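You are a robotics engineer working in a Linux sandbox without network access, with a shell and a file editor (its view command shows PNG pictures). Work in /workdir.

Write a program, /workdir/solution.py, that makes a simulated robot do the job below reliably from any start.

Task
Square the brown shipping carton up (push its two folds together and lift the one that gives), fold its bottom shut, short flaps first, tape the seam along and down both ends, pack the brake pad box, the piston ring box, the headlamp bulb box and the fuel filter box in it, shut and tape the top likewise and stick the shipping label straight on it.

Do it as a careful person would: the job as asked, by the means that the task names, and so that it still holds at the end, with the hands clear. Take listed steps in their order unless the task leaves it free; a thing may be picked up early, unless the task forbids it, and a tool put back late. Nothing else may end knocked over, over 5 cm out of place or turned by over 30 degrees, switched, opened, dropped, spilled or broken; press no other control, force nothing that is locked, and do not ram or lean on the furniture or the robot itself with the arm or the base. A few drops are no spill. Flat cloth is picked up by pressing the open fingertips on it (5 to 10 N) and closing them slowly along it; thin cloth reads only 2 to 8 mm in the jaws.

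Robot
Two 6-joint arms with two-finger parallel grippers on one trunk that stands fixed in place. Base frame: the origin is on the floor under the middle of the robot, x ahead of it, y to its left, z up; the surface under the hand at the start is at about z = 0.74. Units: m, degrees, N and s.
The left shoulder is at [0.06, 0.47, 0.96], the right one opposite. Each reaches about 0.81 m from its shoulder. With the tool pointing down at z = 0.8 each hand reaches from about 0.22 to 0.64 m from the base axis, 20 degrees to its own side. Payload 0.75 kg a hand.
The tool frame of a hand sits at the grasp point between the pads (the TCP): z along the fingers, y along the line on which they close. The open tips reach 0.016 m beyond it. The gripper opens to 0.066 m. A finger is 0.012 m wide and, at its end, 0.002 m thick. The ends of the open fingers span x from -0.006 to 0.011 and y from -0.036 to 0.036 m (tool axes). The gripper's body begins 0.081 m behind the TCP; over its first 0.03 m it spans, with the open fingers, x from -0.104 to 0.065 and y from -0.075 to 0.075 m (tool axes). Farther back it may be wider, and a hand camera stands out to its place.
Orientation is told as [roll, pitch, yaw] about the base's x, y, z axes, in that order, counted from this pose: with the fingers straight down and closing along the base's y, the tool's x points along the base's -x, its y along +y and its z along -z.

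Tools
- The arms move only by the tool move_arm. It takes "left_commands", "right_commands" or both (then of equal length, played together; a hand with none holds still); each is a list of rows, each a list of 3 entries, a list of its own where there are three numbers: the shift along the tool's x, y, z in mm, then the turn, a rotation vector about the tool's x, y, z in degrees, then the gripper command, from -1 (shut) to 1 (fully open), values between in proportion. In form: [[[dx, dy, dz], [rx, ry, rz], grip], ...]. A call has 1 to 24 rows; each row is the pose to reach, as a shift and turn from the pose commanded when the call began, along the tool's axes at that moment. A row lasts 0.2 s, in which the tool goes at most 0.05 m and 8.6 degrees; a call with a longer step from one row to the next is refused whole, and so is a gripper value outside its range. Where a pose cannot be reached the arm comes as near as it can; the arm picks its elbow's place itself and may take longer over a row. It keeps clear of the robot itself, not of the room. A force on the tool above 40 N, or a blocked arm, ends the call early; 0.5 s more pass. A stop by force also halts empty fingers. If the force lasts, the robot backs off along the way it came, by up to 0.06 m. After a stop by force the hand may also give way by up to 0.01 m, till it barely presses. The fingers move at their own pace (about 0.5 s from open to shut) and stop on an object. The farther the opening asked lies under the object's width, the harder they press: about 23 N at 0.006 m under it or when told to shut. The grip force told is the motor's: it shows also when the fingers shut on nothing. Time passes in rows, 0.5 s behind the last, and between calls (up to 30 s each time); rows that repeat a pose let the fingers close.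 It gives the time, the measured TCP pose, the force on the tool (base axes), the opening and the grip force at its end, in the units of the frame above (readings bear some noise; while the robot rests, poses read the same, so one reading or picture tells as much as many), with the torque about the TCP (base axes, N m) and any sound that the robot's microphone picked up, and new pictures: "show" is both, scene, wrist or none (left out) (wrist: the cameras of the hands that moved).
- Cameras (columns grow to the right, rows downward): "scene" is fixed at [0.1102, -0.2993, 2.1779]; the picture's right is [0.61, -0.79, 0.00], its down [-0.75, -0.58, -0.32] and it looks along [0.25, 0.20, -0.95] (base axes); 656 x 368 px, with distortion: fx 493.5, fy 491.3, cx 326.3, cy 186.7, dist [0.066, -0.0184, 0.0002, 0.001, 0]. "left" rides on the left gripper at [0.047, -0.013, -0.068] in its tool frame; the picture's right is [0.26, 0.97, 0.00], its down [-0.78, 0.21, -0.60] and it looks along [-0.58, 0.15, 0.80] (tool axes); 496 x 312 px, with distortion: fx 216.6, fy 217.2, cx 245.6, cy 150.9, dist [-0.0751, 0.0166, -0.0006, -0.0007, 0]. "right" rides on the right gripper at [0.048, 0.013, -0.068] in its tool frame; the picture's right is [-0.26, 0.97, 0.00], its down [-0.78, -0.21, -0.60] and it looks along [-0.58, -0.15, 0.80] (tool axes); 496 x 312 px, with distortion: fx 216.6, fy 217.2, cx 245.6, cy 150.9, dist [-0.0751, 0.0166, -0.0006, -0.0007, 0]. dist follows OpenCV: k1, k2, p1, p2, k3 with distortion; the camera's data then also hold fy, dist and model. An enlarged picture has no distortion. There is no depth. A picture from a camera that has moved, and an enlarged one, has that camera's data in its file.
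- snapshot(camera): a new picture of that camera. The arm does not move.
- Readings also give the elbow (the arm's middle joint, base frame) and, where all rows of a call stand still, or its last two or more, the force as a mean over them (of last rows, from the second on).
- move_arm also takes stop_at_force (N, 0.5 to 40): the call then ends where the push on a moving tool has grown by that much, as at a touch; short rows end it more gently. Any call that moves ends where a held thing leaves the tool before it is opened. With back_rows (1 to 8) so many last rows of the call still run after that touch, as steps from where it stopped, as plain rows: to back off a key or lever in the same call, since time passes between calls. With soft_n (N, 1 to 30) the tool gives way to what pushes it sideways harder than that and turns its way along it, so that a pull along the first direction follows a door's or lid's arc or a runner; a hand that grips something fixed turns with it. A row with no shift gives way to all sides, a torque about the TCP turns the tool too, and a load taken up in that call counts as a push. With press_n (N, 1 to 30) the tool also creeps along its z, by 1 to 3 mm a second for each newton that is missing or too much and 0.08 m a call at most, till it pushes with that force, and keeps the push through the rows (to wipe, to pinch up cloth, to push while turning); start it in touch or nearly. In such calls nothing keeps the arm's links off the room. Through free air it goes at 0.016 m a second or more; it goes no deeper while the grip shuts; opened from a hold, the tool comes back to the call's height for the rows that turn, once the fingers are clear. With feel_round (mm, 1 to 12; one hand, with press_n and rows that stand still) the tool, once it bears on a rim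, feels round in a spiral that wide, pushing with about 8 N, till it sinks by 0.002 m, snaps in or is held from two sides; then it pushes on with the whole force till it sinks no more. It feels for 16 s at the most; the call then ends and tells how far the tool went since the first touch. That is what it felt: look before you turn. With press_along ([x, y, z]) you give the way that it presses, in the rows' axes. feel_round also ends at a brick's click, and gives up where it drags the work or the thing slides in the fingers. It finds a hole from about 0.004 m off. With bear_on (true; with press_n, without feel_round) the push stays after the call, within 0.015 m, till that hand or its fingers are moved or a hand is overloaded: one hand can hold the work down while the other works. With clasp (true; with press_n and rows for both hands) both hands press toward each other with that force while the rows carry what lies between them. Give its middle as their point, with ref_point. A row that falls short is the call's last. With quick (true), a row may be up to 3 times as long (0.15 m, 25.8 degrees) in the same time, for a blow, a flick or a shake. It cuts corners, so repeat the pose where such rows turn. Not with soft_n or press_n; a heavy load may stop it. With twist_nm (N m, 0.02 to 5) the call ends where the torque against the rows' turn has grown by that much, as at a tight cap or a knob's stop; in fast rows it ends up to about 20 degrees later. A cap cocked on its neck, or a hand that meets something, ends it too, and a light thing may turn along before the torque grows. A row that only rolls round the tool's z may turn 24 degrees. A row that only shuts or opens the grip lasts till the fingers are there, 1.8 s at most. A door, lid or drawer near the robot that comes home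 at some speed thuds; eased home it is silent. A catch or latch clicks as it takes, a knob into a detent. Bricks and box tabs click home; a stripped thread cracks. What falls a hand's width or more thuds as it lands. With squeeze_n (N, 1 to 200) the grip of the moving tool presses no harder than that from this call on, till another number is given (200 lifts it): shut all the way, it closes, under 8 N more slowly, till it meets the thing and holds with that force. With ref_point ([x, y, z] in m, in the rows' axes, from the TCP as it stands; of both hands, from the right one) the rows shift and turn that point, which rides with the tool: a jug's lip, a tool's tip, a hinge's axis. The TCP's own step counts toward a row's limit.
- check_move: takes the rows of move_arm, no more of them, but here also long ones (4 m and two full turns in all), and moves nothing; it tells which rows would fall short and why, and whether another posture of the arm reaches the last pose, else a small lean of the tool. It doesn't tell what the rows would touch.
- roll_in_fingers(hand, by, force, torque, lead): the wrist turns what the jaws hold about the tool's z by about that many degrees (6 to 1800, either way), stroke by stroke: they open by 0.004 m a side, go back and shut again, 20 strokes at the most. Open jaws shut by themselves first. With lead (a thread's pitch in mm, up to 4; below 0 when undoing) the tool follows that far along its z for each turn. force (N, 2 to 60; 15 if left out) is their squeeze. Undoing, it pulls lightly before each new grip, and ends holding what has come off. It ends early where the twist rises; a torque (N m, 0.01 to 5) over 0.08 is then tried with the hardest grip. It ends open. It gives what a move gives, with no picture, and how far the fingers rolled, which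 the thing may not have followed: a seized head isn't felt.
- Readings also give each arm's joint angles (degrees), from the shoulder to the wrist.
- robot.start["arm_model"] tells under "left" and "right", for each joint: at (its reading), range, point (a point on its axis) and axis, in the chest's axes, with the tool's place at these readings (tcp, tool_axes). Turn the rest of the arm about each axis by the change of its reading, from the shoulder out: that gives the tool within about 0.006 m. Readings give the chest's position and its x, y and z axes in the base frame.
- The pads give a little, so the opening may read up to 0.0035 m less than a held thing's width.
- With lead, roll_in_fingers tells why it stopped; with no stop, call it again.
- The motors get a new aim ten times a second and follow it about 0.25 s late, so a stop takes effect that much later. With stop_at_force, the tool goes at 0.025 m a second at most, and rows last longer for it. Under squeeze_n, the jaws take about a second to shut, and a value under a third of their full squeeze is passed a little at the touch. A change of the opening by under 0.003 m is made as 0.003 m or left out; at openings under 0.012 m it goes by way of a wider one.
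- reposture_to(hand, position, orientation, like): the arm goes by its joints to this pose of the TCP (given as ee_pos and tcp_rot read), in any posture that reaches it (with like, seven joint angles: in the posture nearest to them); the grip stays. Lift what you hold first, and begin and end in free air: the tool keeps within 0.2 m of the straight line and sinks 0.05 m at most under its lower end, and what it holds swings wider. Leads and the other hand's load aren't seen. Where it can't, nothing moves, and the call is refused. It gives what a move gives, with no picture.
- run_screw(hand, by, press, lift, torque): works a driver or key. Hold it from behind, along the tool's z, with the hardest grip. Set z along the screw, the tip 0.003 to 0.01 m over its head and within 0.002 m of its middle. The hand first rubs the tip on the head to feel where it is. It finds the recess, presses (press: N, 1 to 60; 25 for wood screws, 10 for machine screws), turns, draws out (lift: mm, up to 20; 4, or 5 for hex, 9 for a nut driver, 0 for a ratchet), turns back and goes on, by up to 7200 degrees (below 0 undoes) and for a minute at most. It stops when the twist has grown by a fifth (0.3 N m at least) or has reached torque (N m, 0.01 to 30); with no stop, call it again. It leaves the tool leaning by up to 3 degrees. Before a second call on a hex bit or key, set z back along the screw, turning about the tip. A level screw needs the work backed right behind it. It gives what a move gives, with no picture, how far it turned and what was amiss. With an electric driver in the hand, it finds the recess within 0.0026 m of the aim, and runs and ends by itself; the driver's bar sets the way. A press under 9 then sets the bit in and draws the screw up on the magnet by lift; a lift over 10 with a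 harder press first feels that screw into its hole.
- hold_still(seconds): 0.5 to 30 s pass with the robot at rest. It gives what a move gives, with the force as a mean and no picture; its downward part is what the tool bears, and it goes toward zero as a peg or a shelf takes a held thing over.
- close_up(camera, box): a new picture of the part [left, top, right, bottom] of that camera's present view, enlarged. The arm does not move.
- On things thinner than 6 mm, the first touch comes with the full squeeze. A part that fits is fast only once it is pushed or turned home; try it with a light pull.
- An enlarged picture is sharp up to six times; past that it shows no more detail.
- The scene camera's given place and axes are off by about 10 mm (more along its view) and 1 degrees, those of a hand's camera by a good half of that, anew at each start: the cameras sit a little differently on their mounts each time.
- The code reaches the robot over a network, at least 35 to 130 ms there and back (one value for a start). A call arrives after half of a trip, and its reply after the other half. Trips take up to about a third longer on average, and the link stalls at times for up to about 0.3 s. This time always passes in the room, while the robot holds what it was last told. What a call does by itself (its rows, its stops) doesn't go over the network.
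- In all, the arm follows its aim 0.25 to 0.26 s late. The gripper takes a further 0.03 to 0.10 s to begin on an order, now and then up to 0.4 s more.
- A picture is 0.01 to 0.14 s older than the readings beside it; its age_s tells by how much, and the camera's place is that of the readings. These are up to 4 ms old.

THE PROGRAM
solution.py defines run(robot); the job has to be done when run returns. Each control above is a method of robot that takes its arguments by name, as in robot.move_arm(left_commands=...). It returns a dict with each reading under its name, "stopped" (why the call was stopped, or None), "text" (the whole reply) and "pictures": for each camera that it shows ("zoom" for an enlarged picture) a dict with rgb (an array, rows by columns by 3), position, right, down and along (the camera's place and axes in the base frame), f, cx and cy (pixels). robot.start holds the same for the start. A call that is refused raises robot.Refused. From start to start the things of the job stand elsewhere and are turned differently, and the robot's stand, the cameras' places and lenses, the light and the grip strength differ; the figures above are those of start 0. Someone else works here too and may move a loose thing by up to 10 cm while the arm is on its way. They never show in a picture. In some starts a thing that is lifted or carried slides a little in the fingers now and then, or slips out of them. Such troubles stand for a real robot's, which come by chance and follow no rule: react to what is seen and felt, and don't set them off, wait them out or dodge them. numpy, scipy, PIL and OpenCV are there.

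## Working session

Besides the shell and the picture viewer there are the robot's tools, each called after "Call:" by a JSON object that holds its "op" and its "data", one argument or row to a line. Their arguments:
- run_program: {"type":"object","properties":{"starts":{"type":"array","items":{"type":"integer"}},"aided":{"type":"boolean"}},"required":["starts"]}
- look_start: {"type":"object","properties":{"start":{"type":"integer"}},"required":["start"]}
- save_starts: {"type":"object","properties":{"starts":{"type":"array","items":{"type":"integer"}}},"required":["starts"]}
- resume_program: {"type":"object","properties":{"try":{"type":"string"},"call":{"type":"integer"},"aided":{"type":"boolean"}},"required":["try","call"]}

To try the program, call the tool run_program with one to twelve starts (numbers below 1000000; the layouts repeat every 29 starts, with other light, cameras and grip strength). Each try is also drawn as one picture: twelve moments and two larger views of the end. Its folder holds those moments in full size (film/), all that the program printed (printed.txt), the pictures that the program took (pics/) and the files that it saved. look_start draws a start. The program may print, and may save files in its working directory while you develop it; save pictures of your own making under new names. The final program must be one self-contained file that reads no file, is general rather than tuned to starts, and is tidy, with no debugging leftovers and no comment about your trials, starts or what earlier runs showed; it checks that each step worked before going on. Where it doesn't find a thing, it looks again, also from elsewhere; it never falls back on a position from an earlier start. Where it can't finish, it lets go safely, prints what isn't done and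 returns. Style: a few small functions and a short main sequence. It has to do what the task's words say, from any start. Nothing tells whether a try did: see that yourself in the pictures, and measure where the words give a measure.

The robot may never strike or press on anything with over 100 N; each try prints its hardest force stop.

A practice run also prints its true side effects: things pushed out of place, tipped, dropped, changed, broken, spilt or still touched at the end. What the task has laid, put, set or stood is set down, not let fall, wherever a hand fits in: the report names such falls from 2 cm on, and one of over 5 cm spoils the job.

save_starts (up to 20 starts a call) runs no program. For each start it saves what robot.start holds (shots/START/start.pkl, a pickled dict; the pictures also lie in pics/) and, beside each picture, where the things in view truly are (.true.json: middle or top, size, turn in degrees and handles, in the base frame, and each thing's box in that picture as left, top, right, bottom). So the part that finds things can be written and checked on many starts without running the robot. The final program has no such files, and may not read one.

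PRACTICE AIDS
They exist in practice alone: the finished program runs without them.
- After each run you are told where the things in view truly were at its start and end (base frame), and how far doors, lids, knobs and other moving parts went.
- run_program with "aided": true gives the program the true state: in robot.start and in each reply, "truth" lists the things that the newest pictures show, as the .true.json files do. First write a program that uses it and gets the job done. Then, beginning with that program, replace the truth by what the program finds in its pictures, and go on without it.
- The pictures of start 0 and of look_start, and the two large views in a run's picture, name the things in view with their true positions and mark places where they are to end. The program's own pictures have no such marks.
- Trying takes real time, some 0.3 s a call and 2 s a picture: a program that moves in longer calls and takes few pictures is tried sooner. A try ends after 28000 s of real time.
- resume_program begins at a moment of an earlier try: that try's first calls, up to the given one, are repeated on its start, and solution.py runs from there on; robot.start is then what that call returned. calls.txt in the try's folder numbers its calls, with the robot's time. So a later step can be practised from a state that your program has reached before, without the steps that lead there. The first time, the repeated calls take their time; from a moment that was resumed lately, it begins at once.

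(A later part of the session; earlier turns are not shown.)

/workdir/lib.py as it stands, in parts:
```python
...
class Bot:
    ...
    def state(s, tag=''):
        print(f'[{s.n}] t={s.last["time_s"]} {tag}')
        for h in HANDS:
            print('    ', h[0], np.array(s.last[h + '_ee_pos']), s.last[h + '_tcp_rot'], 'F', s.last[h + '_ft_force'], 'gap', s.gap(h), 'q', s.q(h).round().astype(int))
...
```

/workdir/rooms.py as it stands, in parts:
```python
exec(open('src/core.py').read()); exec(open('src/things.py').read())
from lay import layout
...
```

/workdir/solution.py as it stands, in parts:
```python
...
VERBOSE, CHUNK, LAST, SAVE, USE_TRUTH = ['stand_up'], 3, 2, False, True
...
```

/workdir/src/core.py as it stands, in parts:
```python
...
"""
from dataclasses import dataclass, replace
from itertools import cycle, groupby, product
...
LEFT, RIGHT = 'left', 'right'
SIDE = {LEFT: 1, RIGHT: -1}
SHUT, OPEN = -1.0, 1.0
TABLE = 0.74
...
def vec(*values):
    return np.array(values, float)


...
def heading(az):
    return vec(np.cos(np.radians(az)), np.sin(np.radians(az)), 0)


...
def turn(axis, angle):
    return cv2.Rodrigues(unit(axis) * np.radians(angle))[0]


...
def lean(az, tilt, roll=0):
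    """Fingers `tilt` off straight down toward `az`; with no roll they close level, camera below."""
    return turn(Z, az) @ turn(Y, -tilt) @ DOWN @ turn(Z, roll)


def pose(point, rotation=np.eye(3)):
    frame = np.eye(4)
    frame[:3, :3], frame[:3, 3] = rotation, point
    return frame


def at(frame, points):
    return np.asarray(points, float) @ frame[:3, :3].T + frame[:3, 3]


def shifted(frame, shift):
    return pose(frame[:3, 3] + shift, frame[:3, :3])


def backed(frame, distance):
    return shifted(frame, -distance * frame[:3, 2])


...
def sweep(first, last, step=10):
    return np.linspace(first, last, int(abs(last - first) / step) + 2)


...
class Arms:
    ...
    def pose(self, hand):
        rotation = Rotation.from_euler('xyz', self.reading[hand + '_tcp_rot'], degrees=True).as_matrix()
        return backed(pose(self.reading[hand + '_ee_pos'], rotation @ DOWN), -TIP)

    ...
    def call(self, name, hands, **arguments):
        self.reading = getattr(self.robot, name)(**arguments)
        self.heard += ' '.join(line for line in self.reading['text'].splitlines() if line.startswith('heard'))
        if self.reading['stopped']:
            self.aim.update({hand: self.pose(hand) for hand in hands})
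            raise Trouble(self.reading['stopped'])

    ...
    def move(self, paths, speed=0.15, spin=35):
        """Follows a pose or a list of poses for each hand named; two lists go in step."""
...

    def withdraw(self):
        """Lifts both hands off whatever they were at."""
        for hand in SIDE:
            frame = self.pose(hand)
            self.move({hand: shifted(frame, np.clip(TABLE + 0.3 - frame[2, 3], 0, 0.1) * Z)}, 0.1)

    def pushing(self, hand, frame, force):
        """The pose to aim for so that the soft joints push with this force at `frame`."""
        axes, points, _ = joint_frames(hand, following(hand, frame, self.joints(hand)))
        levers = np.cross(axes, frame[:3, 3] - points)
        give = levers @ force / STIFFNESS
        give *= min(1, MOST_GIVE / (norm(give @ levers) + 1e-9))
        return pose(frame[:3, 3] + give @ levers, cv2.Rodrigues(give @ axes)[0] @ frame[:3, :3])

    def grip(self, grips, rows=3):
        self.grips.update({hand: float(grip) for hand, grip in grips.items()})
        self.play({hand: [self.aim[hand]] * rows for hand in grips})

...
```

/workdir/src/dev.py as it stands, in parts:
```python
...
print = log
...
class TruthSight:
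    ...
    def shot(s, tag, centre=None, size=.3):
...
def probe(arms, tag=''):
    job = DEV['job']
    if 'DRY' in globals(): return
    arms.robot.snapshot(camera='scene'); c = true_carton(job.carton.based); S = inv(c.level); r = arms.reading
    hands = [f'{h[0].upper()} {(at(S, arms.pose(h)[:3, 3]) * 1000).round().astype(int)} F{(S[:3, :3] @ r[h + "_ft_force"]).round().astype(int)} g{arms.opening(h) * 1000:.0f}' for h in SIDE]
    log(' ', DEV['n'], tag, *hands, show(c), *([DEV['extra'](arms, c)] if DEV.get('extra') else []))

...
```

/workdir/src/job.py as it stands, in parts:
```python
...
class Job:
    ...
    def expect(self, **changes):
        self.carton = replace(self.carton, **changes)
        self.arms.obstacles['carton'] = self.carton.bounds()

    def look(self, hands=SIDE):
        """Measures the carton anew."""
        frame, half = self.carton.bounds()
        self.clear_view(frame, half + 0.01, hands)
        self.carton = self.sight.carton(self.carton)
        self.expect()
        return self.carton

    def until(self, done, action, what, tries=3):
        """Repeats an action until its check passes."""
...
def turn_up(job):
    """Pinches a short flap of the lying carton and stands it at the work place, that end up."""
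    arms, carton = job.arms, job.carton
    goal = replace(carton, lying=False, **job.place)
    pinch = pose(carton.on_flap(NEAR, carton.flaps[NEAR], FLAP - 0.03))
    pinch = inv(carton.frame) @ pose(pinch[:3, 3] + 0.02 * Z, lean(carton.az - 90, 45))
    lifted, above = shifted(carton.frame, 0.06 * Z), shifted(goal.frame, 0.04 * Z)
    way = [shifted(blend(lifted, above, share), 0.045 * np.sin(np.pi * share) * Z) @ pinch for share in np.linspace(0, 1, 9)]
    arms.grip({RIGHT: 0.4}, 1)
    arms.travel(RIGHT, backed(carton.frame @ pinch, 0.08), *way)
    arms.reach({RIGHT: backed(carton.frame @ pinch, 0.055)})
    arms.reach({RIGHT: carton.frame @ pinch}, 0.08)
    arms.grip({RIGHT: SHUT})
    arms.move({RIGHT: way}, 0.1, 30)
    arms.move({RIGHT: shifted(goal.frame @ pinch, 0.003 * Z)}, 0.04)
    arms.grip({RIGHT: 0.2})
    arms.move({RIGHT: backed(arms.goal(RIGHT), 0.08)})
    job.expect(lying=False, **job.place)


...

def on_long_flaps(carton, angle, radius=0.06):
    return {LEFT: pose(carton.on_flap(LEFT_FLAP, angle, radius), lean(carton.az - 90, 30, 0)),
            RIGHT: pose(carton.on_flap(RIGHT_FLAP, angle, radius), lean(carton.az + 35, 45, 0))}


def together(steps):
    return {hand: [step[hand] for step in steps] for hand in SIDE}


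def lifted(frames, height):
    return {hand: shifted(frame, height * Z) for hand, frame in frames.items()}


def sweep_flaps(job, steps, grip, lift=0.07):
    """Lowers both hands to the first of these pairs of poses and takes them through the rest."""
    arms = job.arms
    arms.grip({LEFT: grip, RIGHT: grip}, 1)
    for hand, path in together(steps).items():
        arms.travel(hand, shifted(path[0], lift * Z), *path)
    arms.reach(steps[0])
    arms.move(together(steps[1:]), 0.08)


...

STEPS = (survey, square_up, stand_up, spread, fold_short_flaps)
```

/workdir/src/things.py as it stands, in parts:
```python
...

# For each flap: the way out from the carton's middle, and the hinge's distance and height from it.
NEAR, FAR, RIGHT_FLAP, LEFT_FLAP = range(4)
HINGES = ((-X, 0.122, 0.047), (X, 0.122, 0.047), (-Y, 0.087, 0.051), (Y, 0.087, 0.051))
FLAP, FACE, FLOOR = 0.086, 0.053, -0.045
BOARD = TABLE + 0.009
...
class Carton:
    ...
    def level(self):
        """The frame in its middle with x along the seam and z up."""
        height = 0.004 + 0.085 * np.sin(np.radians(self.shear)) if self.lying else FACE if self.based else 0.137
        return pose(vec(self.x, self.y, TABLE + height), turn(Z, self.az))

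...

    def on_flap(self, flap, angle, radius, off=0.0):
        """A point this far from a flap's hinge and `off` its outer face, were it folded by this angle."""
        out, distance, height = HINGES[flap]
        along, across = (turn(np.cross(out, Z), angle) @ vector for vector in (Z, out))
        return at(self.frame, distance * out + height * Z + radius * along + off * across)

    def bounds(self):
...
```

```bash
cd /workdir && cat src/dev.py b.py lg.sh
```

```text
# ================================================================ development shim (not in the final program)
import pickle, base64, builtins, traceback, time
from PIL import Image
np.set_printoptions(precision=3, suppress=True, linewidth=220)
TRUTH, FRESH, DEV = {}, {}, dict(n=0, step='', shots=0)
def log(*a):
    with open('log.txt', 'a') as f: builtins.print(*a, file=f)
print = log

class Spy:
    """Wraps the robot: counts calls, keeps the truth, saves pictures."""
    def __init__(s, robot): s.robot, s.start, s.Refused = robot, robot.start, robot.Refused; s.note(robot.start)
    def note(s, r):
        if 'left_ee_pos' in r: DEV['last'] = {k: v for k, v in r.items() if k != 'pictures'}
        if r.get('truth') and r.get('pictures'):
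            FRESH.clear(); FRESH.update({t['name'].replace('brown shipping carton ', ''): t for t in r['truth']}); TRUTH.update(FRESH)
        return r
    def __getattr__(s, name):
        def f(**k):
            DEV['n'] += 1
            try: r = s.note(getattr(s.robot, name)(**k))
            except s.Refused as e: log('   REFUSED', DEV['n'], name, str(e)[:300]); raise
            extra = [l for l in r.get('text', '').split('\n') if not l.startswith(('left', 'right', 'chest', 'time_s', 'stops so')) and l.strip()]
            if extra and name not in ('snapshot', 'close_up') and not all(l.startswith('heard') for l in extra) or extra and DEV['step'] in VERBOSE and name == 'move_arm': log('   NOTE', DEV['n'], ' | '.join(extra)[:300])
            return r
        return f

def native():
    """Carton from the truth: frame (x to left wall, y to back wall, z to top), shear, flap angles."""
    s = TRUTH['left wall']['now']
    for k in ('back wall', 'right wall', 'left wall'):
        if k in FRESH: s = 180 - FRESH[k]['now'] if k == 'back wall' else FRESH[k]['now']
    e = vec(-np.cos(np.radians(s)), np.sin(np.radians(s)), 0); o = vec(e[1], -e[0], 0)
    mid = {'left': .12 * X + .002 * o, 'right': -.12 * X - .002 * o, 'back': .085 * e + .002 * Y, 'front': -.085 * e - .002 * Y}
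    A, B = [], []
    for src in (FRESH, TRUTH):
        for w, p in mid.items():
            if w + ' wall' in src: A.append(p); B.append(src[w + ' wall']['centre'])
            for end, sg in (('top', 1), ('bottom', -1)):
                if f'{w} {end} flap' in src: A.append(p + sg * Z * (.047 if w in ('left', 'right') else .051)); B.append(src[f'{w} {end} flap']['pivot'])
        if len(A) >= 4: break
    A, B = np.array(A), np.array(B)
    R = Rotation.align_vectors(B - B.mean(0), A - A.mean(0))[0].as_matrix()
    return pose(B.mean(0) - R @ A.mean(0), R), s

def true_carton(based):
    N, s = native(); end = 'top' if based else 'bottom'
    lying = abs(N[2, 2]) < .7
    up = N[:3, 2] * (1 if based else -1)
    if not lying and up[2] < 0: end = 'bottom' if based else 'top'; up = -up
    sx = 1 if N[:3, 0] @ heading(60) > 0 else -1
    x = N[:3, 0] * sx; sy = 1 if np.cross(up, x) @ N[:3, 1] > 0 else -1
    names = ('right', 'left')[::sx] + ('front', 'back')[::sy]
    fl = tuple(TRUTH.get(f'{w} {end} flap', {}).get('now', 0) for w in names)
    DEV['tilt'] = round(np.degrees(np.arcsin(abs(N[2, 2])) if lying else np.arccos(min(1, abs(N[2, 2])))), 1); DEV['z'] = N[2, 3].round(3)
    return Carton(N[0, 3], N[1, 3], azimuth(x), s if sx * sy < 0 else 180 - s, lying, based and end == 'top', fl)

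def true_gun(y=Y):
    if 'red tape gun' not in TRUTH:
        t = TRUTH['shipping label']; L = pose(vec(*t['centre'][:2], .778), turn(Z, t['yaw'] + 90)); return L @ pose(vec(-.155, -.164, 0) - GUN_HANDLE)
    t = TRUTH['red tape gun']; h = np.array(t['handles'][0]); d = unit(np.array(t['centre']) - h)
    z = unit(np.cross(d, y)); R = np.column_stack([d, np.cross(z, d), z]) @ turn(Z, -10.25)
    return pose(h - R @ GUN_HANDLE, R)

def show(c): return f'({c.x:.3f},{c.y:.3f},{DEV.get("z")}) az {c.az:.0f} sh {c.shear:.0f} {"lying" if c.lying else "up"} tilt {DEV.get("tilt")} fl {np.round(c.flaps).astype(int)}'

class TruthSight:
    def __init__(s, robot): s.robot = robot; s.view = robot.snapshot(camera='scene')['pictures']['scene']
    def hidden(s, points, centres, radii):
        eye = s.view['position']; d = points - eye; L = norm(d, axis=1); d /= L[:, None]
        t = np.clip(d @ (centres - eye).T, 0, L[:, None])
        return (norm(eye + d[:, None] * t[..., None] - centres, axis=-1) < radii + .02).any(1)
    def shot(s, tag, centre=None, size=.3):
        p = s.robot.snapshot(camera='scene')['pictures']['scene']; fresh = dict(FRESH); out = dict(scene=p)
        if centre is not None and SAVE:
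            d = centre - p['position']; u = vec(d @ p['right'], d @ p['down']) / (d @ p['along']) * p['f'] + (p['cx'], p['cy']); r = size / norm(d) * p['f']
            H, W = p['rgb'].shape[:2]
            out['zoom'] = s.robot.close_up(camera='scene', box=[int(max(0, u[0] - r)), int(max(0, u[1] - r * .75)), int(min(W, u[0] + r)), int(min(H, u[1] + r * .75))])['pictures']['zoom']
            FRESH.update(fresh)
        if SAVE:
            name = f'{DEV["n"]:04d}_{DEV["step"]}_{tag}'; Image.fromarray(out.get('zoom', p)['rgb']).save(name + '.png')
            pickle.dump(dict(out, truth=dict(TRUTH), fresh=dict(FRESH), last=DEV['last']), open(name + '.pkl', 'wb'))
    def carton(s, guess):
        s.shot('carton', guess.level[:3, 3]); c = true_carton(guess.based); log(DEV['n'], 'look', show(c)); return c
    def flat_carton(s): s.shot('flat'); return true_carton(False)
    def gun(s): s.shot('gun'); return true_gun()
    def goods(s):
        s.shot('goods'); return {k: pose(TRUTH[k]['centre'], turn(Z, TRUTH[k]['yaw'])) for k in GOODS}
    def label(s):
        t = TRUTH['shipping label']; return pose(t['centre'], turn(Z, t['yaw'] + 90))
if 'Sight' not in globals() or USE_TRUTH: Sight = TruthSight

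def probe(arms, tag=''):
    job = DEV['job']
    if 'DRY' in globals(): return
    arms.robot.snapshot(camera='scene'); c = true_carton(job.carton.based); S = inv(c.level); r = arms.reading
    hands = [f'{h[0].upper()} {(at(S, arms.pose(h)[:3, 3]) * 1000).round().astype(int)} F{(S[:3, :3] @ r[h + "_ft_force"]).round().astype(int)} g{arms.opening(h) * 1000:.0f}' for h in SIDE]
    log(' ', DEV['n'], tag, *hands, show(c), *([DEV['extra'](arms, c)] if DEV.get('extra') else []))

_play = Arms.play
def play(s, rows):
    if DEV['step'] not in VERBOSE or 'DRY' in globals(): return _play(s, rows)
    n = len(next(iter(rows.values())))
    for k in range(0, n, CHUNK):
        try: _play(s, {h: f[k:k + CHUNK] for h, f in rows.items()})
        finally:
            if not DEV.get('quiet'): probe(s)
Arms.play = play
_reach = Arms.reach
def reach(s, *a, **k):
    DEV['quiet'] = True
    try: _reach(s, *a, **k)
    finally: DEV['quiet'] = False
    if DEV['step'] in VERBOSE: probe(s, 'reached')
Arms.reach = reach
_swing = Arms.swing
def swing(s, *a, **k):
    DEV['quiet'] = True
    try: _swing(s, *a, **k)
    finally: DEV['quiet'] = False
Arms.swing = swing

def run(robot):
    robot = Spy(robot); job = DEV['job'] = Job(robot); first = 0
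    if 'STATE' in globals():
        st = pickle.loads(base64.b64decode(STATE)); first = st['k']; DEV['n'] += st['n']
        job.__dict__.update(st['job']); job.arms.__dict__.update(st['arms']); TRUTH.update({**st['truth'], **TRUTH})
        if job.carton: job.carton = Carton(**job.carton)
        if 'sight' in st and not USE_TRUTH: job.sight.__dict__.update(st['sight'])
    for k, step in list(enumerate(STEPS + (None,)))[first:]:
        j = {a: b for a, b in job.__dict__.items() if a not in ('arms', 'sight')}
        if job.carton: j['carton'] = dict(job.carton.__dict__)
        with open('state.pkl', 'ab') as f: pickle.dump(dict(k=k, n=DEV['n'], job=j, truth=dict(TRUTH), q={h: job.arms.joints(h) for h in SIDE}, arms={a: b for a, b in job.arms.__dict__.items() if a not in ('robot', 'reading')}, sight={a: b for a, b in job.sight.__dict__.items() if a not in ('robot', 'arms', 'view')}), f)
        if step is None or k > LAST: break
        DEV['step'] = step.__name__; log(f'== {k} {step.__name__} call {DEV["n"]} t={job.arms.reading["time_s"]}')
        try: step(job)
        except Exception: log(traceback.format_exc()[-400:]); break
    log('== end call', DEV['n'], 't', job.arms.reading['time_s'])
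#!/usr/bin/env python3
"""Builds solution.py for development: b.py [-r RUN[:START] STEP] [-l LAST] [-v step,step] [-c CHUNK] [-s] [-p] [-x extra.py]"""
import argparse, glob, pickle, base64, os
a = argparse.ArgumentParser(); a.add_argument('-r', nargs=2); a.add_argument('-l', type=int, default=99); a.add_argument('-v', default=''); a.add_argument('-c', type=int, default=24)
a.add_argument('-s', action='store_true'); a.add_argument('-p', action='store_true'); a.add_argument('-x'); a.add_argument('-o', default='solution.py'); a = a.parse_args()
R = lambda f: open('/workdir/src/' + f).read() if os.path.exists('/workdir/src/' + f) else ''
head = f'\nVERBOSE, CHUNK, LAST, SAVE, USE_TRUTH = {a.v.split(",")!r}, {a.c}, {a.l}, {a.s}, {not a.p}\n'
if a.r:
    n, _, st = a.r[0].partition(":"); d = glob.glob(f"/workdir/runs/{int(n):03d}_" + (f"start{st}" if st else "*"))[0]; f = open(d + '/state.pkl', 'rb'); got = None
    while True:
        try: s = pickle.load(f)
        except EOFError: break
        if s['k'] == int(a.r[1]): got = s
    head += 'STATE = ' + repr(base64.b64encode(pickle.dumps(got))) + '\n'; print('resume', os.path.basename(d), 'call', got['n'])
open('/workdir/' + a.o, 'w').write(R('core.py') + R('things.py') + R('see.py') + R('job.py') + head + R('dev.py') + (open(a.x).read() if a.x else ''))
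#!/bin/bash
# lg.sh [run] : logs of a run, shortened
r=${1:-$(ls runs | tail -1 | cut -c1-3)}
for d in runs/${r}_*; do echo "# $d"; sed -e 's/ tilt 0.0//; s/ fl \[0 0 0 0\]//; s/; the commanded pose is now the measured one//; s/  */ /g; s/\[ /[/g' $d/log.txt | cut -c1-${W:-170} | grep -v '^ *[~^]*$' | head -${N:-70}; done
```

```bash
cd /workdir && ls runs | tail -12; ls runs/076*; ./lg.sh 076; cat e8.py | head -60
```

```text
071_start7
072_start21
072_start25
073_start21
073_start25
074_start21
074_start25
075_start10
075_start17
075_start23
075_start25
076_start17
calls.txt
film
film.png
log.txt
pics
printed.txt
solution.py
state.pkl
# runs/076_start17
== 2 stand_up call 36 t=61.4
37 look (0.467,0.004,0.828) az 88 sh 91 lying tilt 0.1
 39 L [303 12 86] F[-1 -2 -2] g0 R [-271 -70 479] F[0 0 -3] g46 (0.467,0.004,0.828) az 88 sh 91 lying tilt 0.1
 47 reached L [303 13 87] F[0 -2 -2] g0 R [-123 141 61] F[-3 2 2] g46 (0.467,0.004,0.829) az 88 sh 91 lying
 51 reached L [306 6 88] F[-1 -1 -1] g0 R [-115 113 22] F[-4 2 2] g46 (0.472,0.001,0.829) az 91 sh 90 lying
 53 L [303 21 88] F[0 -1 -2] g0 R [-119 112 22] F[-2 1 1] g2 (0.477,0.004,0.828) az 89 sh 88 lying fl [2 0 0 0]
 55 L [307 21 90] F[0 -1 -1] g0 R [-117 112 71] F[1 0 -5] g2 (0.476,-0.001,0.852) az 89 sh 78 lying tilt 0.4 fl [2 0 0 0]
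 57 L [305 37 90] F[1 -1 -1] g0 R [-120 106 101] F[0 0 -4] g2 (0.465,-0.000,0.868) az 83 sh 77 lying tilt 11.3
 59 L [299 45 91] F[0 -2 -1] g0 R [-122 96 130] F[0 0 -4] g2 (0.451,0.005,0.883) az 79 sh 77 lying tilt 22.4 fl [-1 0 0 0]
 61 L [295 49 91] F[0 -1 -1] g0 R [-123 83 157] F[-1 1 -4] g2 (0.436,0.009,0.895) az 75 sh 76 lying tilt 33.5 fl [-2 0 0 0]
 63 L [294 39 40] F[1 -1 -1] g0 R [-123 65 135] F[-7 2 -4] g2 (0.416,0.014,0.907) az 73 sh 71 up tilt 45.0 fl [-2 0 0 0]
 65 L [289 44 40] F[0 -2 -1] g0 R [-124 45 146] F[-7 3 -4] g2 (0.401,0.022,0.91) az 69 sh 72 up tilt 33.6 fl [-3 0 0 0]
 67 L [284 53 40] F[0 -1 0] g0 R [-124 24 150] F[-7 2 -4] g2 (0.388,0.028,0.907) az 64 sh 72 up tilt 21.7 fl [-4 0 0 0]
 69 L [280 59 41] F[1 -1 -1] g0 R [-123 1 153] F[0 0 1] g2 (0.374,0.036,0.903) az 60 sh 73 up tilt 11.3 fl [-6 0 0 0]
 71 L [277 71 41] F[0 0 -1] g0 R [-118 -22 145] F[2 0 1] g2 (0.363,0.040,0.893) az 55 sh 74 up tilt 8.2 fl [-6 0 0 0]
 73 L [271 73 41] F[1 -1 -1] g0 R [-124 -21 125] F[1 -1 3] g2 (0.367,0.044,0.883) az 55 sh 75 up tilt 3.2 fl [-2 0 0 0]
 75 L [269 73 41] F[0 -1 0] g0 R [-127 -20 111] F[0 0 4] g2 (0.368,0.046,0.876) az 55 sh 75 up tilt 0.2 fl [1 0 0 0]
 77 L [268 71 41] F[1 -1 0] g0 R [-128 -17 111] F[0 0 4] g39 (0.371,0.046,0.876) az 55 sh 76 up tilt 0.1 fl [1 0 0 0]
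 79 L [268 72 41] F[0 0 -2] g0 R [-142 -71 156] F[-2 1 -2] g39 (0.371,0.046,0.876) az 55 sh 76 up tilt 0.1 fl [1 0 -1 0]
81 look (0.371,0.046,0.876) az 55 sh 76 up tilt 0.1 fl [1 0 -1 0]
== end call 81 t 94.5
def pinch(C, back=0):
    R = aim(V(0,-1,1), x=-Y)
    return C @ pose(V(-.122,.03,-.133+.02-back), R)
def run(robot):
    b = begin(robot)
    b.snap('scene'); C=carton_truth(b); rep(b,'start')
    C=pose(C[:3,3],rot(Z,azim(C[:3,2]))@np.column_stack([Y,Z,X]))
    b.hand(right=.2,rest=1)
    b.move(right=shifted(b.cmd['right'],V(0,-.03,.03)))
    T=shifted(pinch(C,.06),V(0,-.04,.06)); b.jump('right',T,like=ik('right',T)[0])
    b.go(right=pinch(C,.05))
    b.go(right=pinch(C),v=.08); b.hand(right=-1)
    U=pose(V(.47,0,.89),C[:3,:3])
    b.move(right=pinch(U),v=.08)
    E=standing(V(.42,.06,.915),62)
    b.move(right=[pinch(shifted(blend(U,E,s),Z*.045*np.sin(s*np.pi))) for s in np.linspace(0,1,9)[1:]],w=30,show='scene'); rep(b,'turned',b.q('right'))
    E[2,3]=.74+.137+.008
    b.move(right=pinch(E),v=.04,show='scene'); rep(b,'down')
    b.hand(right=0)
    b.move(right=pinch(E,.06),show='scene'); rep(b,'off')
    C=carton_truth(b); c=C[:3,3]; az=azim(C[:3,0]); a=heading(az); n=np.cross(Z,a)
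    R=dict(right=lean(az,15), left=lean(az+180,10))
    def P(al,r=.055,dz=0): return {h: tip(c+SIDE[h]*a*.122+Z*(.047+dz)+r*(-SIDE[h]*a*np.sin(np.radians(al))+Z*np.cos(np.radians(al))),R[h]) for h in HANDS}
    b.move(right=P(-25,dz=.08)['right'],grip=dict(right=-1))
    T=P(-25,dz=.06)['left']; log(ik('left',T)); b.hand(left=-1); b.jump('left',T,like=ik('left',T)[0])
    b.go(**P(-25)); b.snap('scene'); rep(b,'ready')
    def sweep(a0,a1): return paths([P(x) for x in np.linspace(a0,a1,int(abs(a1-a0)/10)+2)[1:]])
    last=-25
    for al in (10,30,50,70,90,110,130,150):
        r=b.move(**sweep(last,al),v=.08,show='scene'); rep(b,al); last=al
        if r['stopped']: break
    for k in range(3):
        b.move(**{h:shifted(b.cmd[h],Z*.04) for h in HANDS},show='scene'); rep(b,'up')
    b.call('hold_still',seconds=20); b.snap('scene'); rep(b,'20s')
    b.see(c,.3,'b')
    b.dump()
```

View /workdir/start0/pics/000_scene.png

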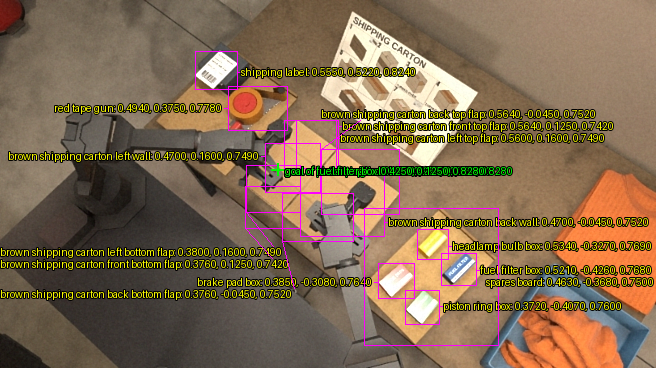

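```bash
cd /workdir && python3 - <<'E'
import re
t=open('src/things.py').read()
t=t.replace('''# For each flap: the way out from the carton's middle, and the hinge's distance and height from it.
NEAR, FAR, RIGHT_FLAP, LEFT_FLAP = range(4)
HINGES = ((-X, 0.122, 0.047), (X, 0.122, 0.047), (-Y, 0.087, 0.051), (Y, 0.087, 0.051))
''','''NEAR, FAR, RIGHT_FLAP, LEFT_FLAP = range(4)
''')
t=t.replace('''    def on_flap(self, flap, angle, radius, off=0.0):
        """A point this far from a flap's hinge and `off` its outer face, were it folded by this angle."""
        out, distance, height = HINGES[flap]
        along, across = (turn(np.cross(out, Z), angle) @ vector for vector in (Z, out))
        return at(self.frame, distance * out + height * Z + radius * along + off * across)
''','''    def hinge(self, flap):
        """The frame in the middle of a flap's hinge, with x out of the carton and y along the hinge."""
        side = 1 if flap in (FAR, LEFT_FLAP) else -1
        if flap in (NEAR, FAR):
            middle, out = vec(0.12 * side, 0, 0.047), self.shear - 90 * side
        else:
            middle, out = 0.085 * side * heading(self.shear) + 0.051 * Z, 90 * side
        return self.frame @ pose(middle + 0.002 * heading(out), turn(Z, out))

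    def on_flap(self, flap, angle, radius, off=0.0):
        """A point this far from a flap's hinge and `off` its outer face, were it folded by this angle."""
        return at(self.hinge(flap), turn(Y, -angle) @ vec(off, 0, radius))
''')
open('src/things.py','w').write(t)

c=open('src/core.py').read()
old=c[c.index('    def withdraw(self):'):c.index('    def pushing(self')]
c=c.replace(old,'''    def withdraw(self):
        """Draws both hands back from whatever they were at, and up."""
        for hand in SIDE:
            frame = self.pose(hand)
            rise = np.clip(TABLE + 0.33 - frame[2, 3], 0, 0.12)
            for way in (backed(frame, rise / 2), shifted(backed(frame, rise / 2), rise * Z)):
                with suppress(Trouble):
                    self.move({hand: way}, 0.08)

''').replace('from dataclasses import','from contextlib import suppress\nfrom dataclasses import')
open('src/core.py','w').write(c)

j=open('src/job.py').read()
j=j.replace('''    goal = replace(carton, lying=False, **job.place)
    pinch =''','''    goal = replace(carton, lying=False, **job.place)
    sagged = replace(goal, shear=78).hinge(NEAR) @ inv(goal.hinge(NEAR))  # its own weight skews it on the way
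    goal = sagged @ goal.frame
    pinch =''').replace("shifted(goal.frame, 0.04 * Z)","shifted(goal, 0.04 * Z)").replace("shifted(goal.frame @ pinch, 0.003 * Z)","shifted(goal @ pinch, 0.003 * Z)").replace("arms.move({RIGHT: way}, 0.1, 30)","arms.move({RIGHT: way}, 0.2, 42)")
j=j.replace('''def on_long_flaps(''','''def carry_upright(job):
    """Pinches both short flaps, takes the carton to the work place and holds it a little past square."""
    arms, carton = job.arms, job.carton
    goal = replace(carton, shear=90, **job.place)
    past = replace(goal, shear=90 + np.clip(0.8 * (90 - carton.shear), -15, 15))

    def hands(state):
        return {hand: pose(state.on_flap(flap, state.flaps[flap], FLAP - 0.026), lean(state.az + state.shear - 180, tilt))
                for hand, flap, tilt in ((LEFT, FAR, 20), (RIGHT, NEAR, -10))}

    sweep_flaps(job, [hands(carton)], 0.5)
    arms.grip({LEFT: SHUT, RIGHT: SHUT})
    arms.move(together([lifted(hands(carton), 0.02), lifted(hands(past), 0.02)]), 0.08)
    arms.wait(3)
    arms.move(together([lifted(hands(goal), 0.02), hands(goal)]), 0.05)
    arms.grip({LEFT: 0.2, RIGHT: 0.2})
    arms.move(lifted(hands(goal), 0.07))
    job.expect(shear=90, **job.place)


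def in_place(job):
    carton, place = job.look(), job.place
    return (np.hypot(carton.x - place['x'], carton.y - place['y']) < 0.02 and abs(carton.az - place['az']) < 6
            and abs(carton.shear - 90) < 5)


def set_right(job):
    job.until(lambda: in_place(job), lambda: carry_upright(job), 'put the carton in place')


def on_long_flaps(''')
j=j.replace("    arms.move(together(steps[1:]), 0.08)","    if steps[1:]:\n        arms.move(together(steps[1:]), 0.08)")
j=j.replace("STEPS = (survey, square_up, stand_up, spread,","STEPS = (survey, square_up, stand_up, set_right, spread,")
open('src/job.py','w').write(j)
E
cat > x4.py <<'E'

def fold_short_flaps(job):
    carton = job.look(); arms = job.arms
    def hands(angle):
        tilt = np.interp(angle, (110, 165), (22, 4))
        return {LEFT: pose(carton.on_flap(FAR, angle, 0.055, 0.008), lean(carton.az + 180, tilt, 180)),
                RIGHT: pose(carton.on_flap(NEAR, angle, 0.055, 0.013), lean(carton.az, tilt))}
    sweep_flaps(job, [hands(a) for a in sweep(-15, 0)], 0.4); probe(arms, 'at 0')
    for top, wait in ((100, 0), (100, 5), (100, 20)):
        arms.move(together([hands(a) for a in sweep(20, top)]), 0.08); probe(arms, f'at {top}')
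        if wait: arms.call('hold_still', SIDE, seconds=wait); probe(arms, f'held {wait}')
        arms.move(together([hands(a) for a in sweep(top, 20)]), 0.08); probe(arms, 'back')
    arms.call('hold_still', SIDE, seconds=20); probe(arms, 'free 20')
STEPS = STEPS[:-1] + (fold_short_flaps,)
E
./b.py -r 75:17 2 -x x4.py
```

```text
resume 075_start17 call 35
```

Call:
{"op": "resume_program", "data": {
  "try": "075_start17",
  "call": 35,
  "aided": true
}}

```text
start 17: the program ran to its end; ended at 211 s after 76 calls; force stops 0; side effects: spares carton right bottom is still touched; picture: runs/077_start17/film.png
truly, at the start (base frame, m): brake pad box middle [0.406, -0.43, 0.764], turned 56.0 degrees; brown shipping carton inside top [0.426, 0.155, 0.828], turned -94.0 degrees; piston ring box middle [0.492, -0.48, 0.76], turned 63.0 degrees; headlamp bulb box middle [0.481, -0.3, 0.769], turned 61.0 degrees; fuel filter box middle [0.568, -0.35, 0.768], turned 58.0 degrees; shipping label middle [0.539, 0.524, 0.824], turned -90.0 degrees; brown shipping carton back bottom flap middle [0.364, -0.011, 0.752], turned to 0.0 degrees (shut 90.0, open 0.0); brown shipping carton front bottom flap middle [0.377, 0.159, 0.742], turned to 0.0 degrees (shut 90.0, open 0.0); brown shipping carton left bottom flap middle [0.383, 0.193, 0.749], turned to 0.0 degrees (shut 90.0, open 0.0); brown shipping carton back wall middle [0.458, -0.018, 0.752], turned to 178.0 degrees (shut 90.0, open 0.0); brown shipping carton left wall middle [0.473, 0.187, 0.749], turned to 2.0 degrees (shut 90.0, open 0.0); brown shipping carton back top flap middle [0.551, -0.024, 0.752], turned to 0.0 degrees (shut 90.0, open 0.0); spares board middle [0.492, -0.381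, 0.75], turned -30.0 degrees; brown shipping carton left top flap middle [0.562, 0.18, 0.749], turned to 0.0 degrees (shut 90.0, open 0.0); brown shipping carton front top flap middle [0.564, 0.145, 0.742], turned to 0.0 degrees (shut 90.0, open 0.0)
truly, at the end (base frame, m): brown shipping carton middle [0.296, 0.03, 0.878], turned -75.0 degrees; brake pad box middle [0.406, -0.43, 0.764], turned 56.0 degrees; brown shipping carton inside top [0.38, 0.053, 0.922], turned -75.0 degrees; piston ring box middle [0.492, -0.48, 0.76], turned 63.0 degrees; headlamp bulb box middle [0.481, -0.3, 0.769], turned 61.0 degrees; fuel filter box middle [0.568, -0.35, 0.768], turned 58.0 degrees; shipping label middle [0.539, 0.524, 0.824], turned -90.0 degrees; brown shipping carton front bottom flap middle [0.284, 0.029, 0.969], turned to -17.6 degrees (shut 90.0, open 0.0); brown shipping carton left bottom flap middle [0.345, 0.113, 0.966], turned to 1.4 degrees (shut 90.0, open 0.0); brown shipping carton right bottom flap middle [0.405, -0.121, 0.97], turned to 1.6 degrees (shut 90.0, open 0.0); brown shipping carton left wall middle [0.345, 0.112, 0.876], turned to 49.9 degrees (shut 90.0, open 0.0); brown shipping carton right wall middle [0.404, -0.124, 0.88], turned to 49.9 degrees (shut 90.0, open 0.0); brown shipping carton back bottom flap middle [0.471, -0.036, 0.968], turned to -24.3 degrees (shut 90.0, open 0.0); brown shipping carton back wall middle [0.453, -0.042, 0.878], turned to 130.1 degrees (shut 90.0, open 0.0); brown shipping carton front top flap middle [0.295, 0.028, 0.784], turned to -0.6 degrees (shut 90.0, open 0.0); brown shipping carton right top flap middle [0.404, -0.125, 0.79], turned to -0.0 degrees (shut 90.0, open 0.0)
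truly, parts that move: brown shipping carton back bottom flap turns from 90 (shut) to 0 (open) degrees: 0 at the start, -54.1 to 0.1 on the way, -24.3 at the end; brown shipping carton front bottom flap turns from 90 (shut) to 0 (open) degrees: 0 at the start, -42.2 to 0.2 on the way, -17.6 at the end; brown shipping carton left bottom flap turns from 90 (shut) to 0 (open) degrees: 0 at the start, -1.8 to 3 on the way, 1.4 at the end; brown shipping carton back wall turns from 90 (shut) to 0 (open) degrees: 178 at the start, 82.4 to 178 on the way, 130.1 at the end; brown shipping carton left wall turns from 90 (shut) to 0 (open) degrees: 2 at the start, 2 to 97.6 on the way, 49.9 at the end; brown shipping carton back top flap turns from 90 (shut) to 0 (open) degrees: 0 at the start, -1 to 0.5 on the way, 0.3 at the end; brown shipping carton left top flap turns from 90 (shut) to 0 (open) degrees: 0 at the start, 0 to 0 on the way, -0 at the end; brown shipping carton front top flap turns from 90 (shut) to 0 (open) degrees: 0 at the start, -1.8 to 6.7 on the way, -0.6 at the end
```

```bash
cd /workdir && ./lg.sh
```

```text
# runs/077_start17
== 2 stand_up call 36 t=61.4
37 look (0.467,0.004,0.828) az 88 sh 91 lying
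52 look (0.393,0.021,0.876) az 44 sh 76 up tilt 0.2 fl [1 0 0 0]
== 3 set_right call 52 t=83.9
54 look (0.393,0.021,0.876) az 44 sh 76 up tilt 0.2 fl [1 0 0 0]
68 look (0.390,0.027,0.876) az 41 sh 88 up tilt 0.1 fl [1 -1 -1 0]
== 4 spread call 68 t=110.9
69 look (0.390,0.027,0.876) az 41 sh 88 up tilt 0.1 fl [1 -1 -1 0]
82 look (0.374,0.028,0.876) az 51 sh 80 up tilt 0.1 fl [1 -1 -25 -18]
== 5 fold_short_flaps call 82 t=131.1
84 look (0.374,0.028,0.876) az 51 sh 80 up tilt 0.1 fl [1 -1 -25 -18]
 93 at 0 L [132 -3 90] F[2 -14 2] g46 R [-137 2 102] F[-6 -1 -2] g47 (0.373,0.028,0.876) az 51 sh 80 up fl [1 0 -25 -18]
 95 at 100 L [64 -46 49] F[2 -8 8] g46 R [-66 39 60] F[-6 2 10] g46 (0.382,0.034,0.876) az 93 sh 25 up tilt 0.1 fl [5 3 -44 -34]
 97 back L [81 -59 101] F[7 9 -4] g46 R [-91 86 96] F[5 -4 0] g47 (0.386,0.034,0.876) az 93 sh 53 up tilt 0.1 fl [1 1 -22 -18]
 99 at 100 L [72 -42 49] F[0 -5 4] g46 R [-28 63 61] F[-1 1 8] g47 (0.395,0.014,0.876) az 105 sh 33 up tilt 0.1 fl [3 2 -32 -14]
 101 held 5 L [72 -41 48] F[2 -3 5] g46 R [-28 63 56] F[0 -1 4] g47 (0.395,0.014,0.876) az 105 sh 33 up tilt 0.1 fl [3 2 -33 -14]
 103 back L [98 -90 101] F[8 8 -3] g46 R [-42 85 97] F[5 -5 1] g47 (0.377,-0.001,0.876) az 104 sh 51 up tilt 0.1 fl [2 1 -24 -15]
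 105 at 100 L [70 -42 52] F[1 -3 5] g46 R [-27 62 58] F[-1 0 5] g47 (0.397,0.013,0.876) az 106 sh 32 up tilt 0.1 fl [3 2 -32 -18]
 107 held 20 L [71 -41 48] F[5 -1 3] g46 R [-27 63 52] F[-1 1 2] g47 (0.397,0.013,0.876) az 106 sh 33 up tilt 0.1 fl [2 2 -32 -18]
 109 back L [99 -93 102] F[9 7 -3] g46 R [-38 82 95] F[5 -5 0] g47 (0.375,-0.005,0.878) az 105 sh 50 up tilt 1.5 fl [2 1 -24 -18]
 111 free 20 L [100 -95 102] F[3 3 0] g46 R [-38 83 97] F[2 -2 -1] g47 (0.374,-0.006,0.878) az 105 sh 50 up tilt 1.0 fl [2 1 -24 -18]
== end call 111 t 210.3
```

```bash
cd /workdir && cat > x4.py <<'E'

def see(job, tag, size=.22):
    global SAVE; SAVE = True; job.sight.shot(tag, job.carton.level[:3, 3] + .08 * Z, size); SAVE = False
def fold_short_flaps(job):
    carton = job.look(); arms = job.arms
    def hands(angle):
        tilt = np.interp(angle, (110, 165), (22, 4)); az = carton.az + carton.shear - 90
        return {LEFT: pose(carton.on_flap(FAR, angle, 0.055, 0.008), lean(az + 180, tilt, 180)),
                RIGHT: pose(carton.on_flap(NEAR, angle, 0.055, 0.013), lean(az, tilt))}
    sweep_flaps(job, [hands(a) for a in sweep(-15, 0)], 0.4); probe(arms, 'at 0'); see(job, '0')
    for a in (10, 20, 30, 40, 50, 60):
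        arms.move(hands(a), 0.08); probe(arms, f'at {a}')
        if a % 20 == 0: see(job, a)
STEPS = STEPS[:-1] + (fold_short_flaps,)
E
./b.py -r 77 5 -x x4.py; cat mont.py
```

```text
resume 077_start17 call 82
import sys
from PIL import Image, ImageDraw
out,cols=sys.argv[1],int(sys.argv[2])
fs=sys.argv[3:]
sc=1.0
if fs[0].startswith('x'): 
    try: sc=float(fs[0][1:]); fs=fs[1:]
    except: pass
ims=[Image.open(f).convert('RGB') for f in fs]
ims=[i.resize((int(i.width*sc),int(i.height*sc)),Image.LANCZOS) for i in ims]
w=max(i.width for i in ims);h=max(i.height for i in ims)
rows=(len(ims)+cols-1)//cols
M=Image.new('RGB',(w*cols,h*rows))
for k,i in enumerate(ims):
    ImageDraw.Draw(i).text((3,3),fs[k].split('/')[-1],fill=(0,255,255))
    M.paste(i,((k%cols)*w,(k//cols)*h))
M.save(out)
```

Call:
{"op": "resume_program", "data": {
  "try": "077_start17",
  "call": 82,
  "aided": true
}}

```text
start 17: the program ran to its end; ended at 155 s after 32 calls; force stops 0; side effects: spares carton left bottom is still touched; spares carton right bottom is still touched; spares carton back bottom is still touched; spares carton front bottom is still touched; picture: runs/078_start17/film.png
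truly, at the start (base frame, m): brake pad box middle [0.406, -0.43, 0.764], turned 56.0 degrees; brown shipping carton inside top [0.426, 0.155, 0.828], turned -94.0 degrees; piston ring box middle [0.492, -0.48, 0.76], turned 63.0 degrees; headlamp bulb box middle [0.481, -0.3, 0.769], turned 61.0 degrees; fuel filter box middle [0.568, -0.35, 0.768], turned 58.0 degrees; shipping label middle [0.539, 0.524, 0.824], turned -90.0 degrees; brown shipping carton back bottom flap middle [0.364, -0.011, 0.752], turned to 0.0 degrees (shut 90.0, open 0.0); brown shipping carton front bottom flap middle [0.377, 0.159, 0.742], turned to 0.0 degrees (shut 90.0, open 0.0); brown shipping carton left bottom flap middle [0.383, 0.193, 0.749], turned to 0.0 degrees (shut 90.0, open 0.0); brown shipping carton back wall middle [0.458, -0.018, 0.752], turned to 178.0 degrees (shut 90.0, open 0.0); brown shipping carton left wall middle [0.473, 0.187, 0.749], turned to 2.0 degrees (shut 90.0, open 0.0); brown shipping carton back top flap middle [0.551, -0.024, 0.752], turned to 0.0 degrees (shut 90.0, open 0.0); spares board middle [0.492, -0.381, 0.75], turned -30.0 degrees; brown shipping carton left top flap middle [0.562, 0.18, 0.749], turned to 0.0 degrees (shut 90.0, open 0.0); brown shipping carton front top flap middle [0.564, 0.145, 0.742], turned to 0.0 degrees (shut 90.0, open 0.0)
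truly, at the end (base frame, m): brown shipping carton middle [0.318, 0.094, 0.876], turned -91.0 degrees; brake pad box middle [0.406, -0.43, 0.764], turned 56.0 degrees; brown shipping carton inside top [0.405, 0.093, 0.921], turned -91.0 degrees; piston ring box middle [0.492, -0.48, 0.76], turned 63.0 degrees; headlamp bulb box middle [0.481, -0.3, 0.769], turned 61.0 degrees; fuel filter box middle [0.568, -0.35, 0.768], turned 58.0 degrees; shipping label middle [0.539, 0.524, 0.824], turned -90.0 degrees; brown shipping carton right bottom flap middle [0.372, -0.091, 0.966], turned to 3.5 degrees (shut 90.0, open 0.0); brown shipping carton left bottom flap middle [0.376, 0.148, 0.966], turned to 3.4 degrees (shut 90.0, open 0.0); brown shipping carton left wall middle [0.378, 0.15, 0.876], turned to 40.6 degrees (shut 90.0, open 0.0); brown shipping carton right wall middle [0.37, -0.092, 0.876], turned to 40.6 degrees (shut 90.0, open 0.0); brown shipping carton back bottom flap middle [0.449, -0.037, 0.966], turned to -25.6 degrees (shut 90.0, open 0.0); brown shipping carton front bottom flap middle [0.304, 0.095, 0.968], turned to -18.8 degrees (shut 90.0, open 0.0); brown shipping carton back wall middle [0.43, -0.037, 0.876], turned to 139.4 degrees (shut 90.0, open 0.0); brown shipping carton left top flap middle [0.378, 0.15, 0.787], turned to 0.0 degrees (shut 90.0, open 0.0); brown shipping carton right top flap middle [0.37, -0.092, 0.787], turned to -0.0 degrees (shut 90.0, open 0.0)
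truly, parts that move: brown shipping carton back bottom flap turns from 90 (shut) to 0 (open) degrees: 0 at the start, -54.1 to 0.1 on the way, -25.6 at the end; brown shipping carton front bottom flap turns from 90 (shut) to 0 (open) degrees: 0 at the start, -42.2 to 0.2 on the way, -18.8 at the end; brown shipping carton left bottom flap turns from 90 (shut) to 0 (open) degrees: 0 at the start, -1.8 to 4 on the way, 3.4 at the end; brown shipping carton back wall turns from 90 (shut) to 0 (open) degrees: 178 at the start, 82.4 to 178 on the way, 139.4 at the end; brown shipping carton left wall turns from 90 (shut) to 0 (open) degrees: 2 at the start, 2 to 97.6 on the way, 40.6 at the end; brown shipping carton back top flap turns from 90 (shut) to 0 (open) degrees: 0 at the start, -1 to 0.5 on the way, 0.3 at the end; brown shipping carton left top flap turns from 90 (shut) to 0 (open) degrees: 0 at the start, 0 to 0 on the way, 0 at the end; brown shipping carton front top flap turns from 90 (shut) to 0 (open) degrees: 0 at the start, 0 to 6.7 on the way, 1.3 at the end
```

```bash
cd /workdir && ./lg.sh; ls runs/078*
```

```text
# runs/078_start17
== 5 fold_short_flaps call 83 t=131.2
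85 look (0.374,0.028,0.876) az 51 sh 80 up tilt 0.1 fl [1 -1 -25 -18]
 94 at 0 L [130 -3 90] F[2 -16 4] g46 R [-135 1 102] F[-6 -2 -1] g47 (0.374,0.028,0.876) az 51 sh 80 up tilt 0.1 fl [1 0 -25 -18]
 98 at 10 L [128 -3 90] F[3 -16 2] g46 R [-124 0 102] F[-7 -2 -2] g47 (0.372,0.026,0.876) az 51 sh 78 up tilt 0.1 fl [1 2 -25 -18]
 100 at 20 L [122 -14 89] F[1 -15 3] g46 R [-112 24 103] F[-8 0 -2] g47 (0.376,0.022,0.876) az 60 sh 68 up fl [5 4 -25 -18]
 104 at 30 L [108 -30 86] F[-4 -15 2] g46 R [-94 41 100] F[-7 2 -2] g47 (0.377,0.019,0.876) az 72 sh 57 up tilt 0.1 fl [5 4 -25 -18]
 106 at 40 L [97 -38 83] F[-5 -14 2] g46 R [-79 51 96] F[-7 3 -2] g47 (0.379,0.017,0.876) az 80 sh 50 up tilt 0.1 fl [4 4 -25 -18]
 110 at 50 L [83 -45 77] F[-6 -13 2] g46 R [-74 47 91] F[-7 3 0] g46 (0.375,0.022,0.876) az 85 sh 44 up fl [4 4 -25 -18]
 112 at 60 L [72 -50 72] F[-5 -11 3] g46 R [-72 44 85] F[-8 5 0] g46 (0.374,0.029,0.876) az 89 sh 41 up fl [4 3 -26 -19]
== end call 114 t 154.2
0096_fold_short_flaps_0.pkl
0096_fold_short_flaps_0.png
0102_fold_short_flaps_20.pkl
0102_fold_short_flaps_20.png
0108_fold_short_flaps_40.pkl
0108_fold_short_flaps_40.png
0114_fold_short_flaps_60.pkl
0114_fold_short_flaps_60.png
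calls.txt
film
film.png
log.txt
pics
printed.txt
solution.py
state.pkl
```

```bash
cd /workdir && python3 mont.py v/a.png 2 runs/078*/0*.png; python3 -c "
from PIL import Image; print(Image.open('/workdir/v/a.png').size)"
```

```text
(1312, 746)
```

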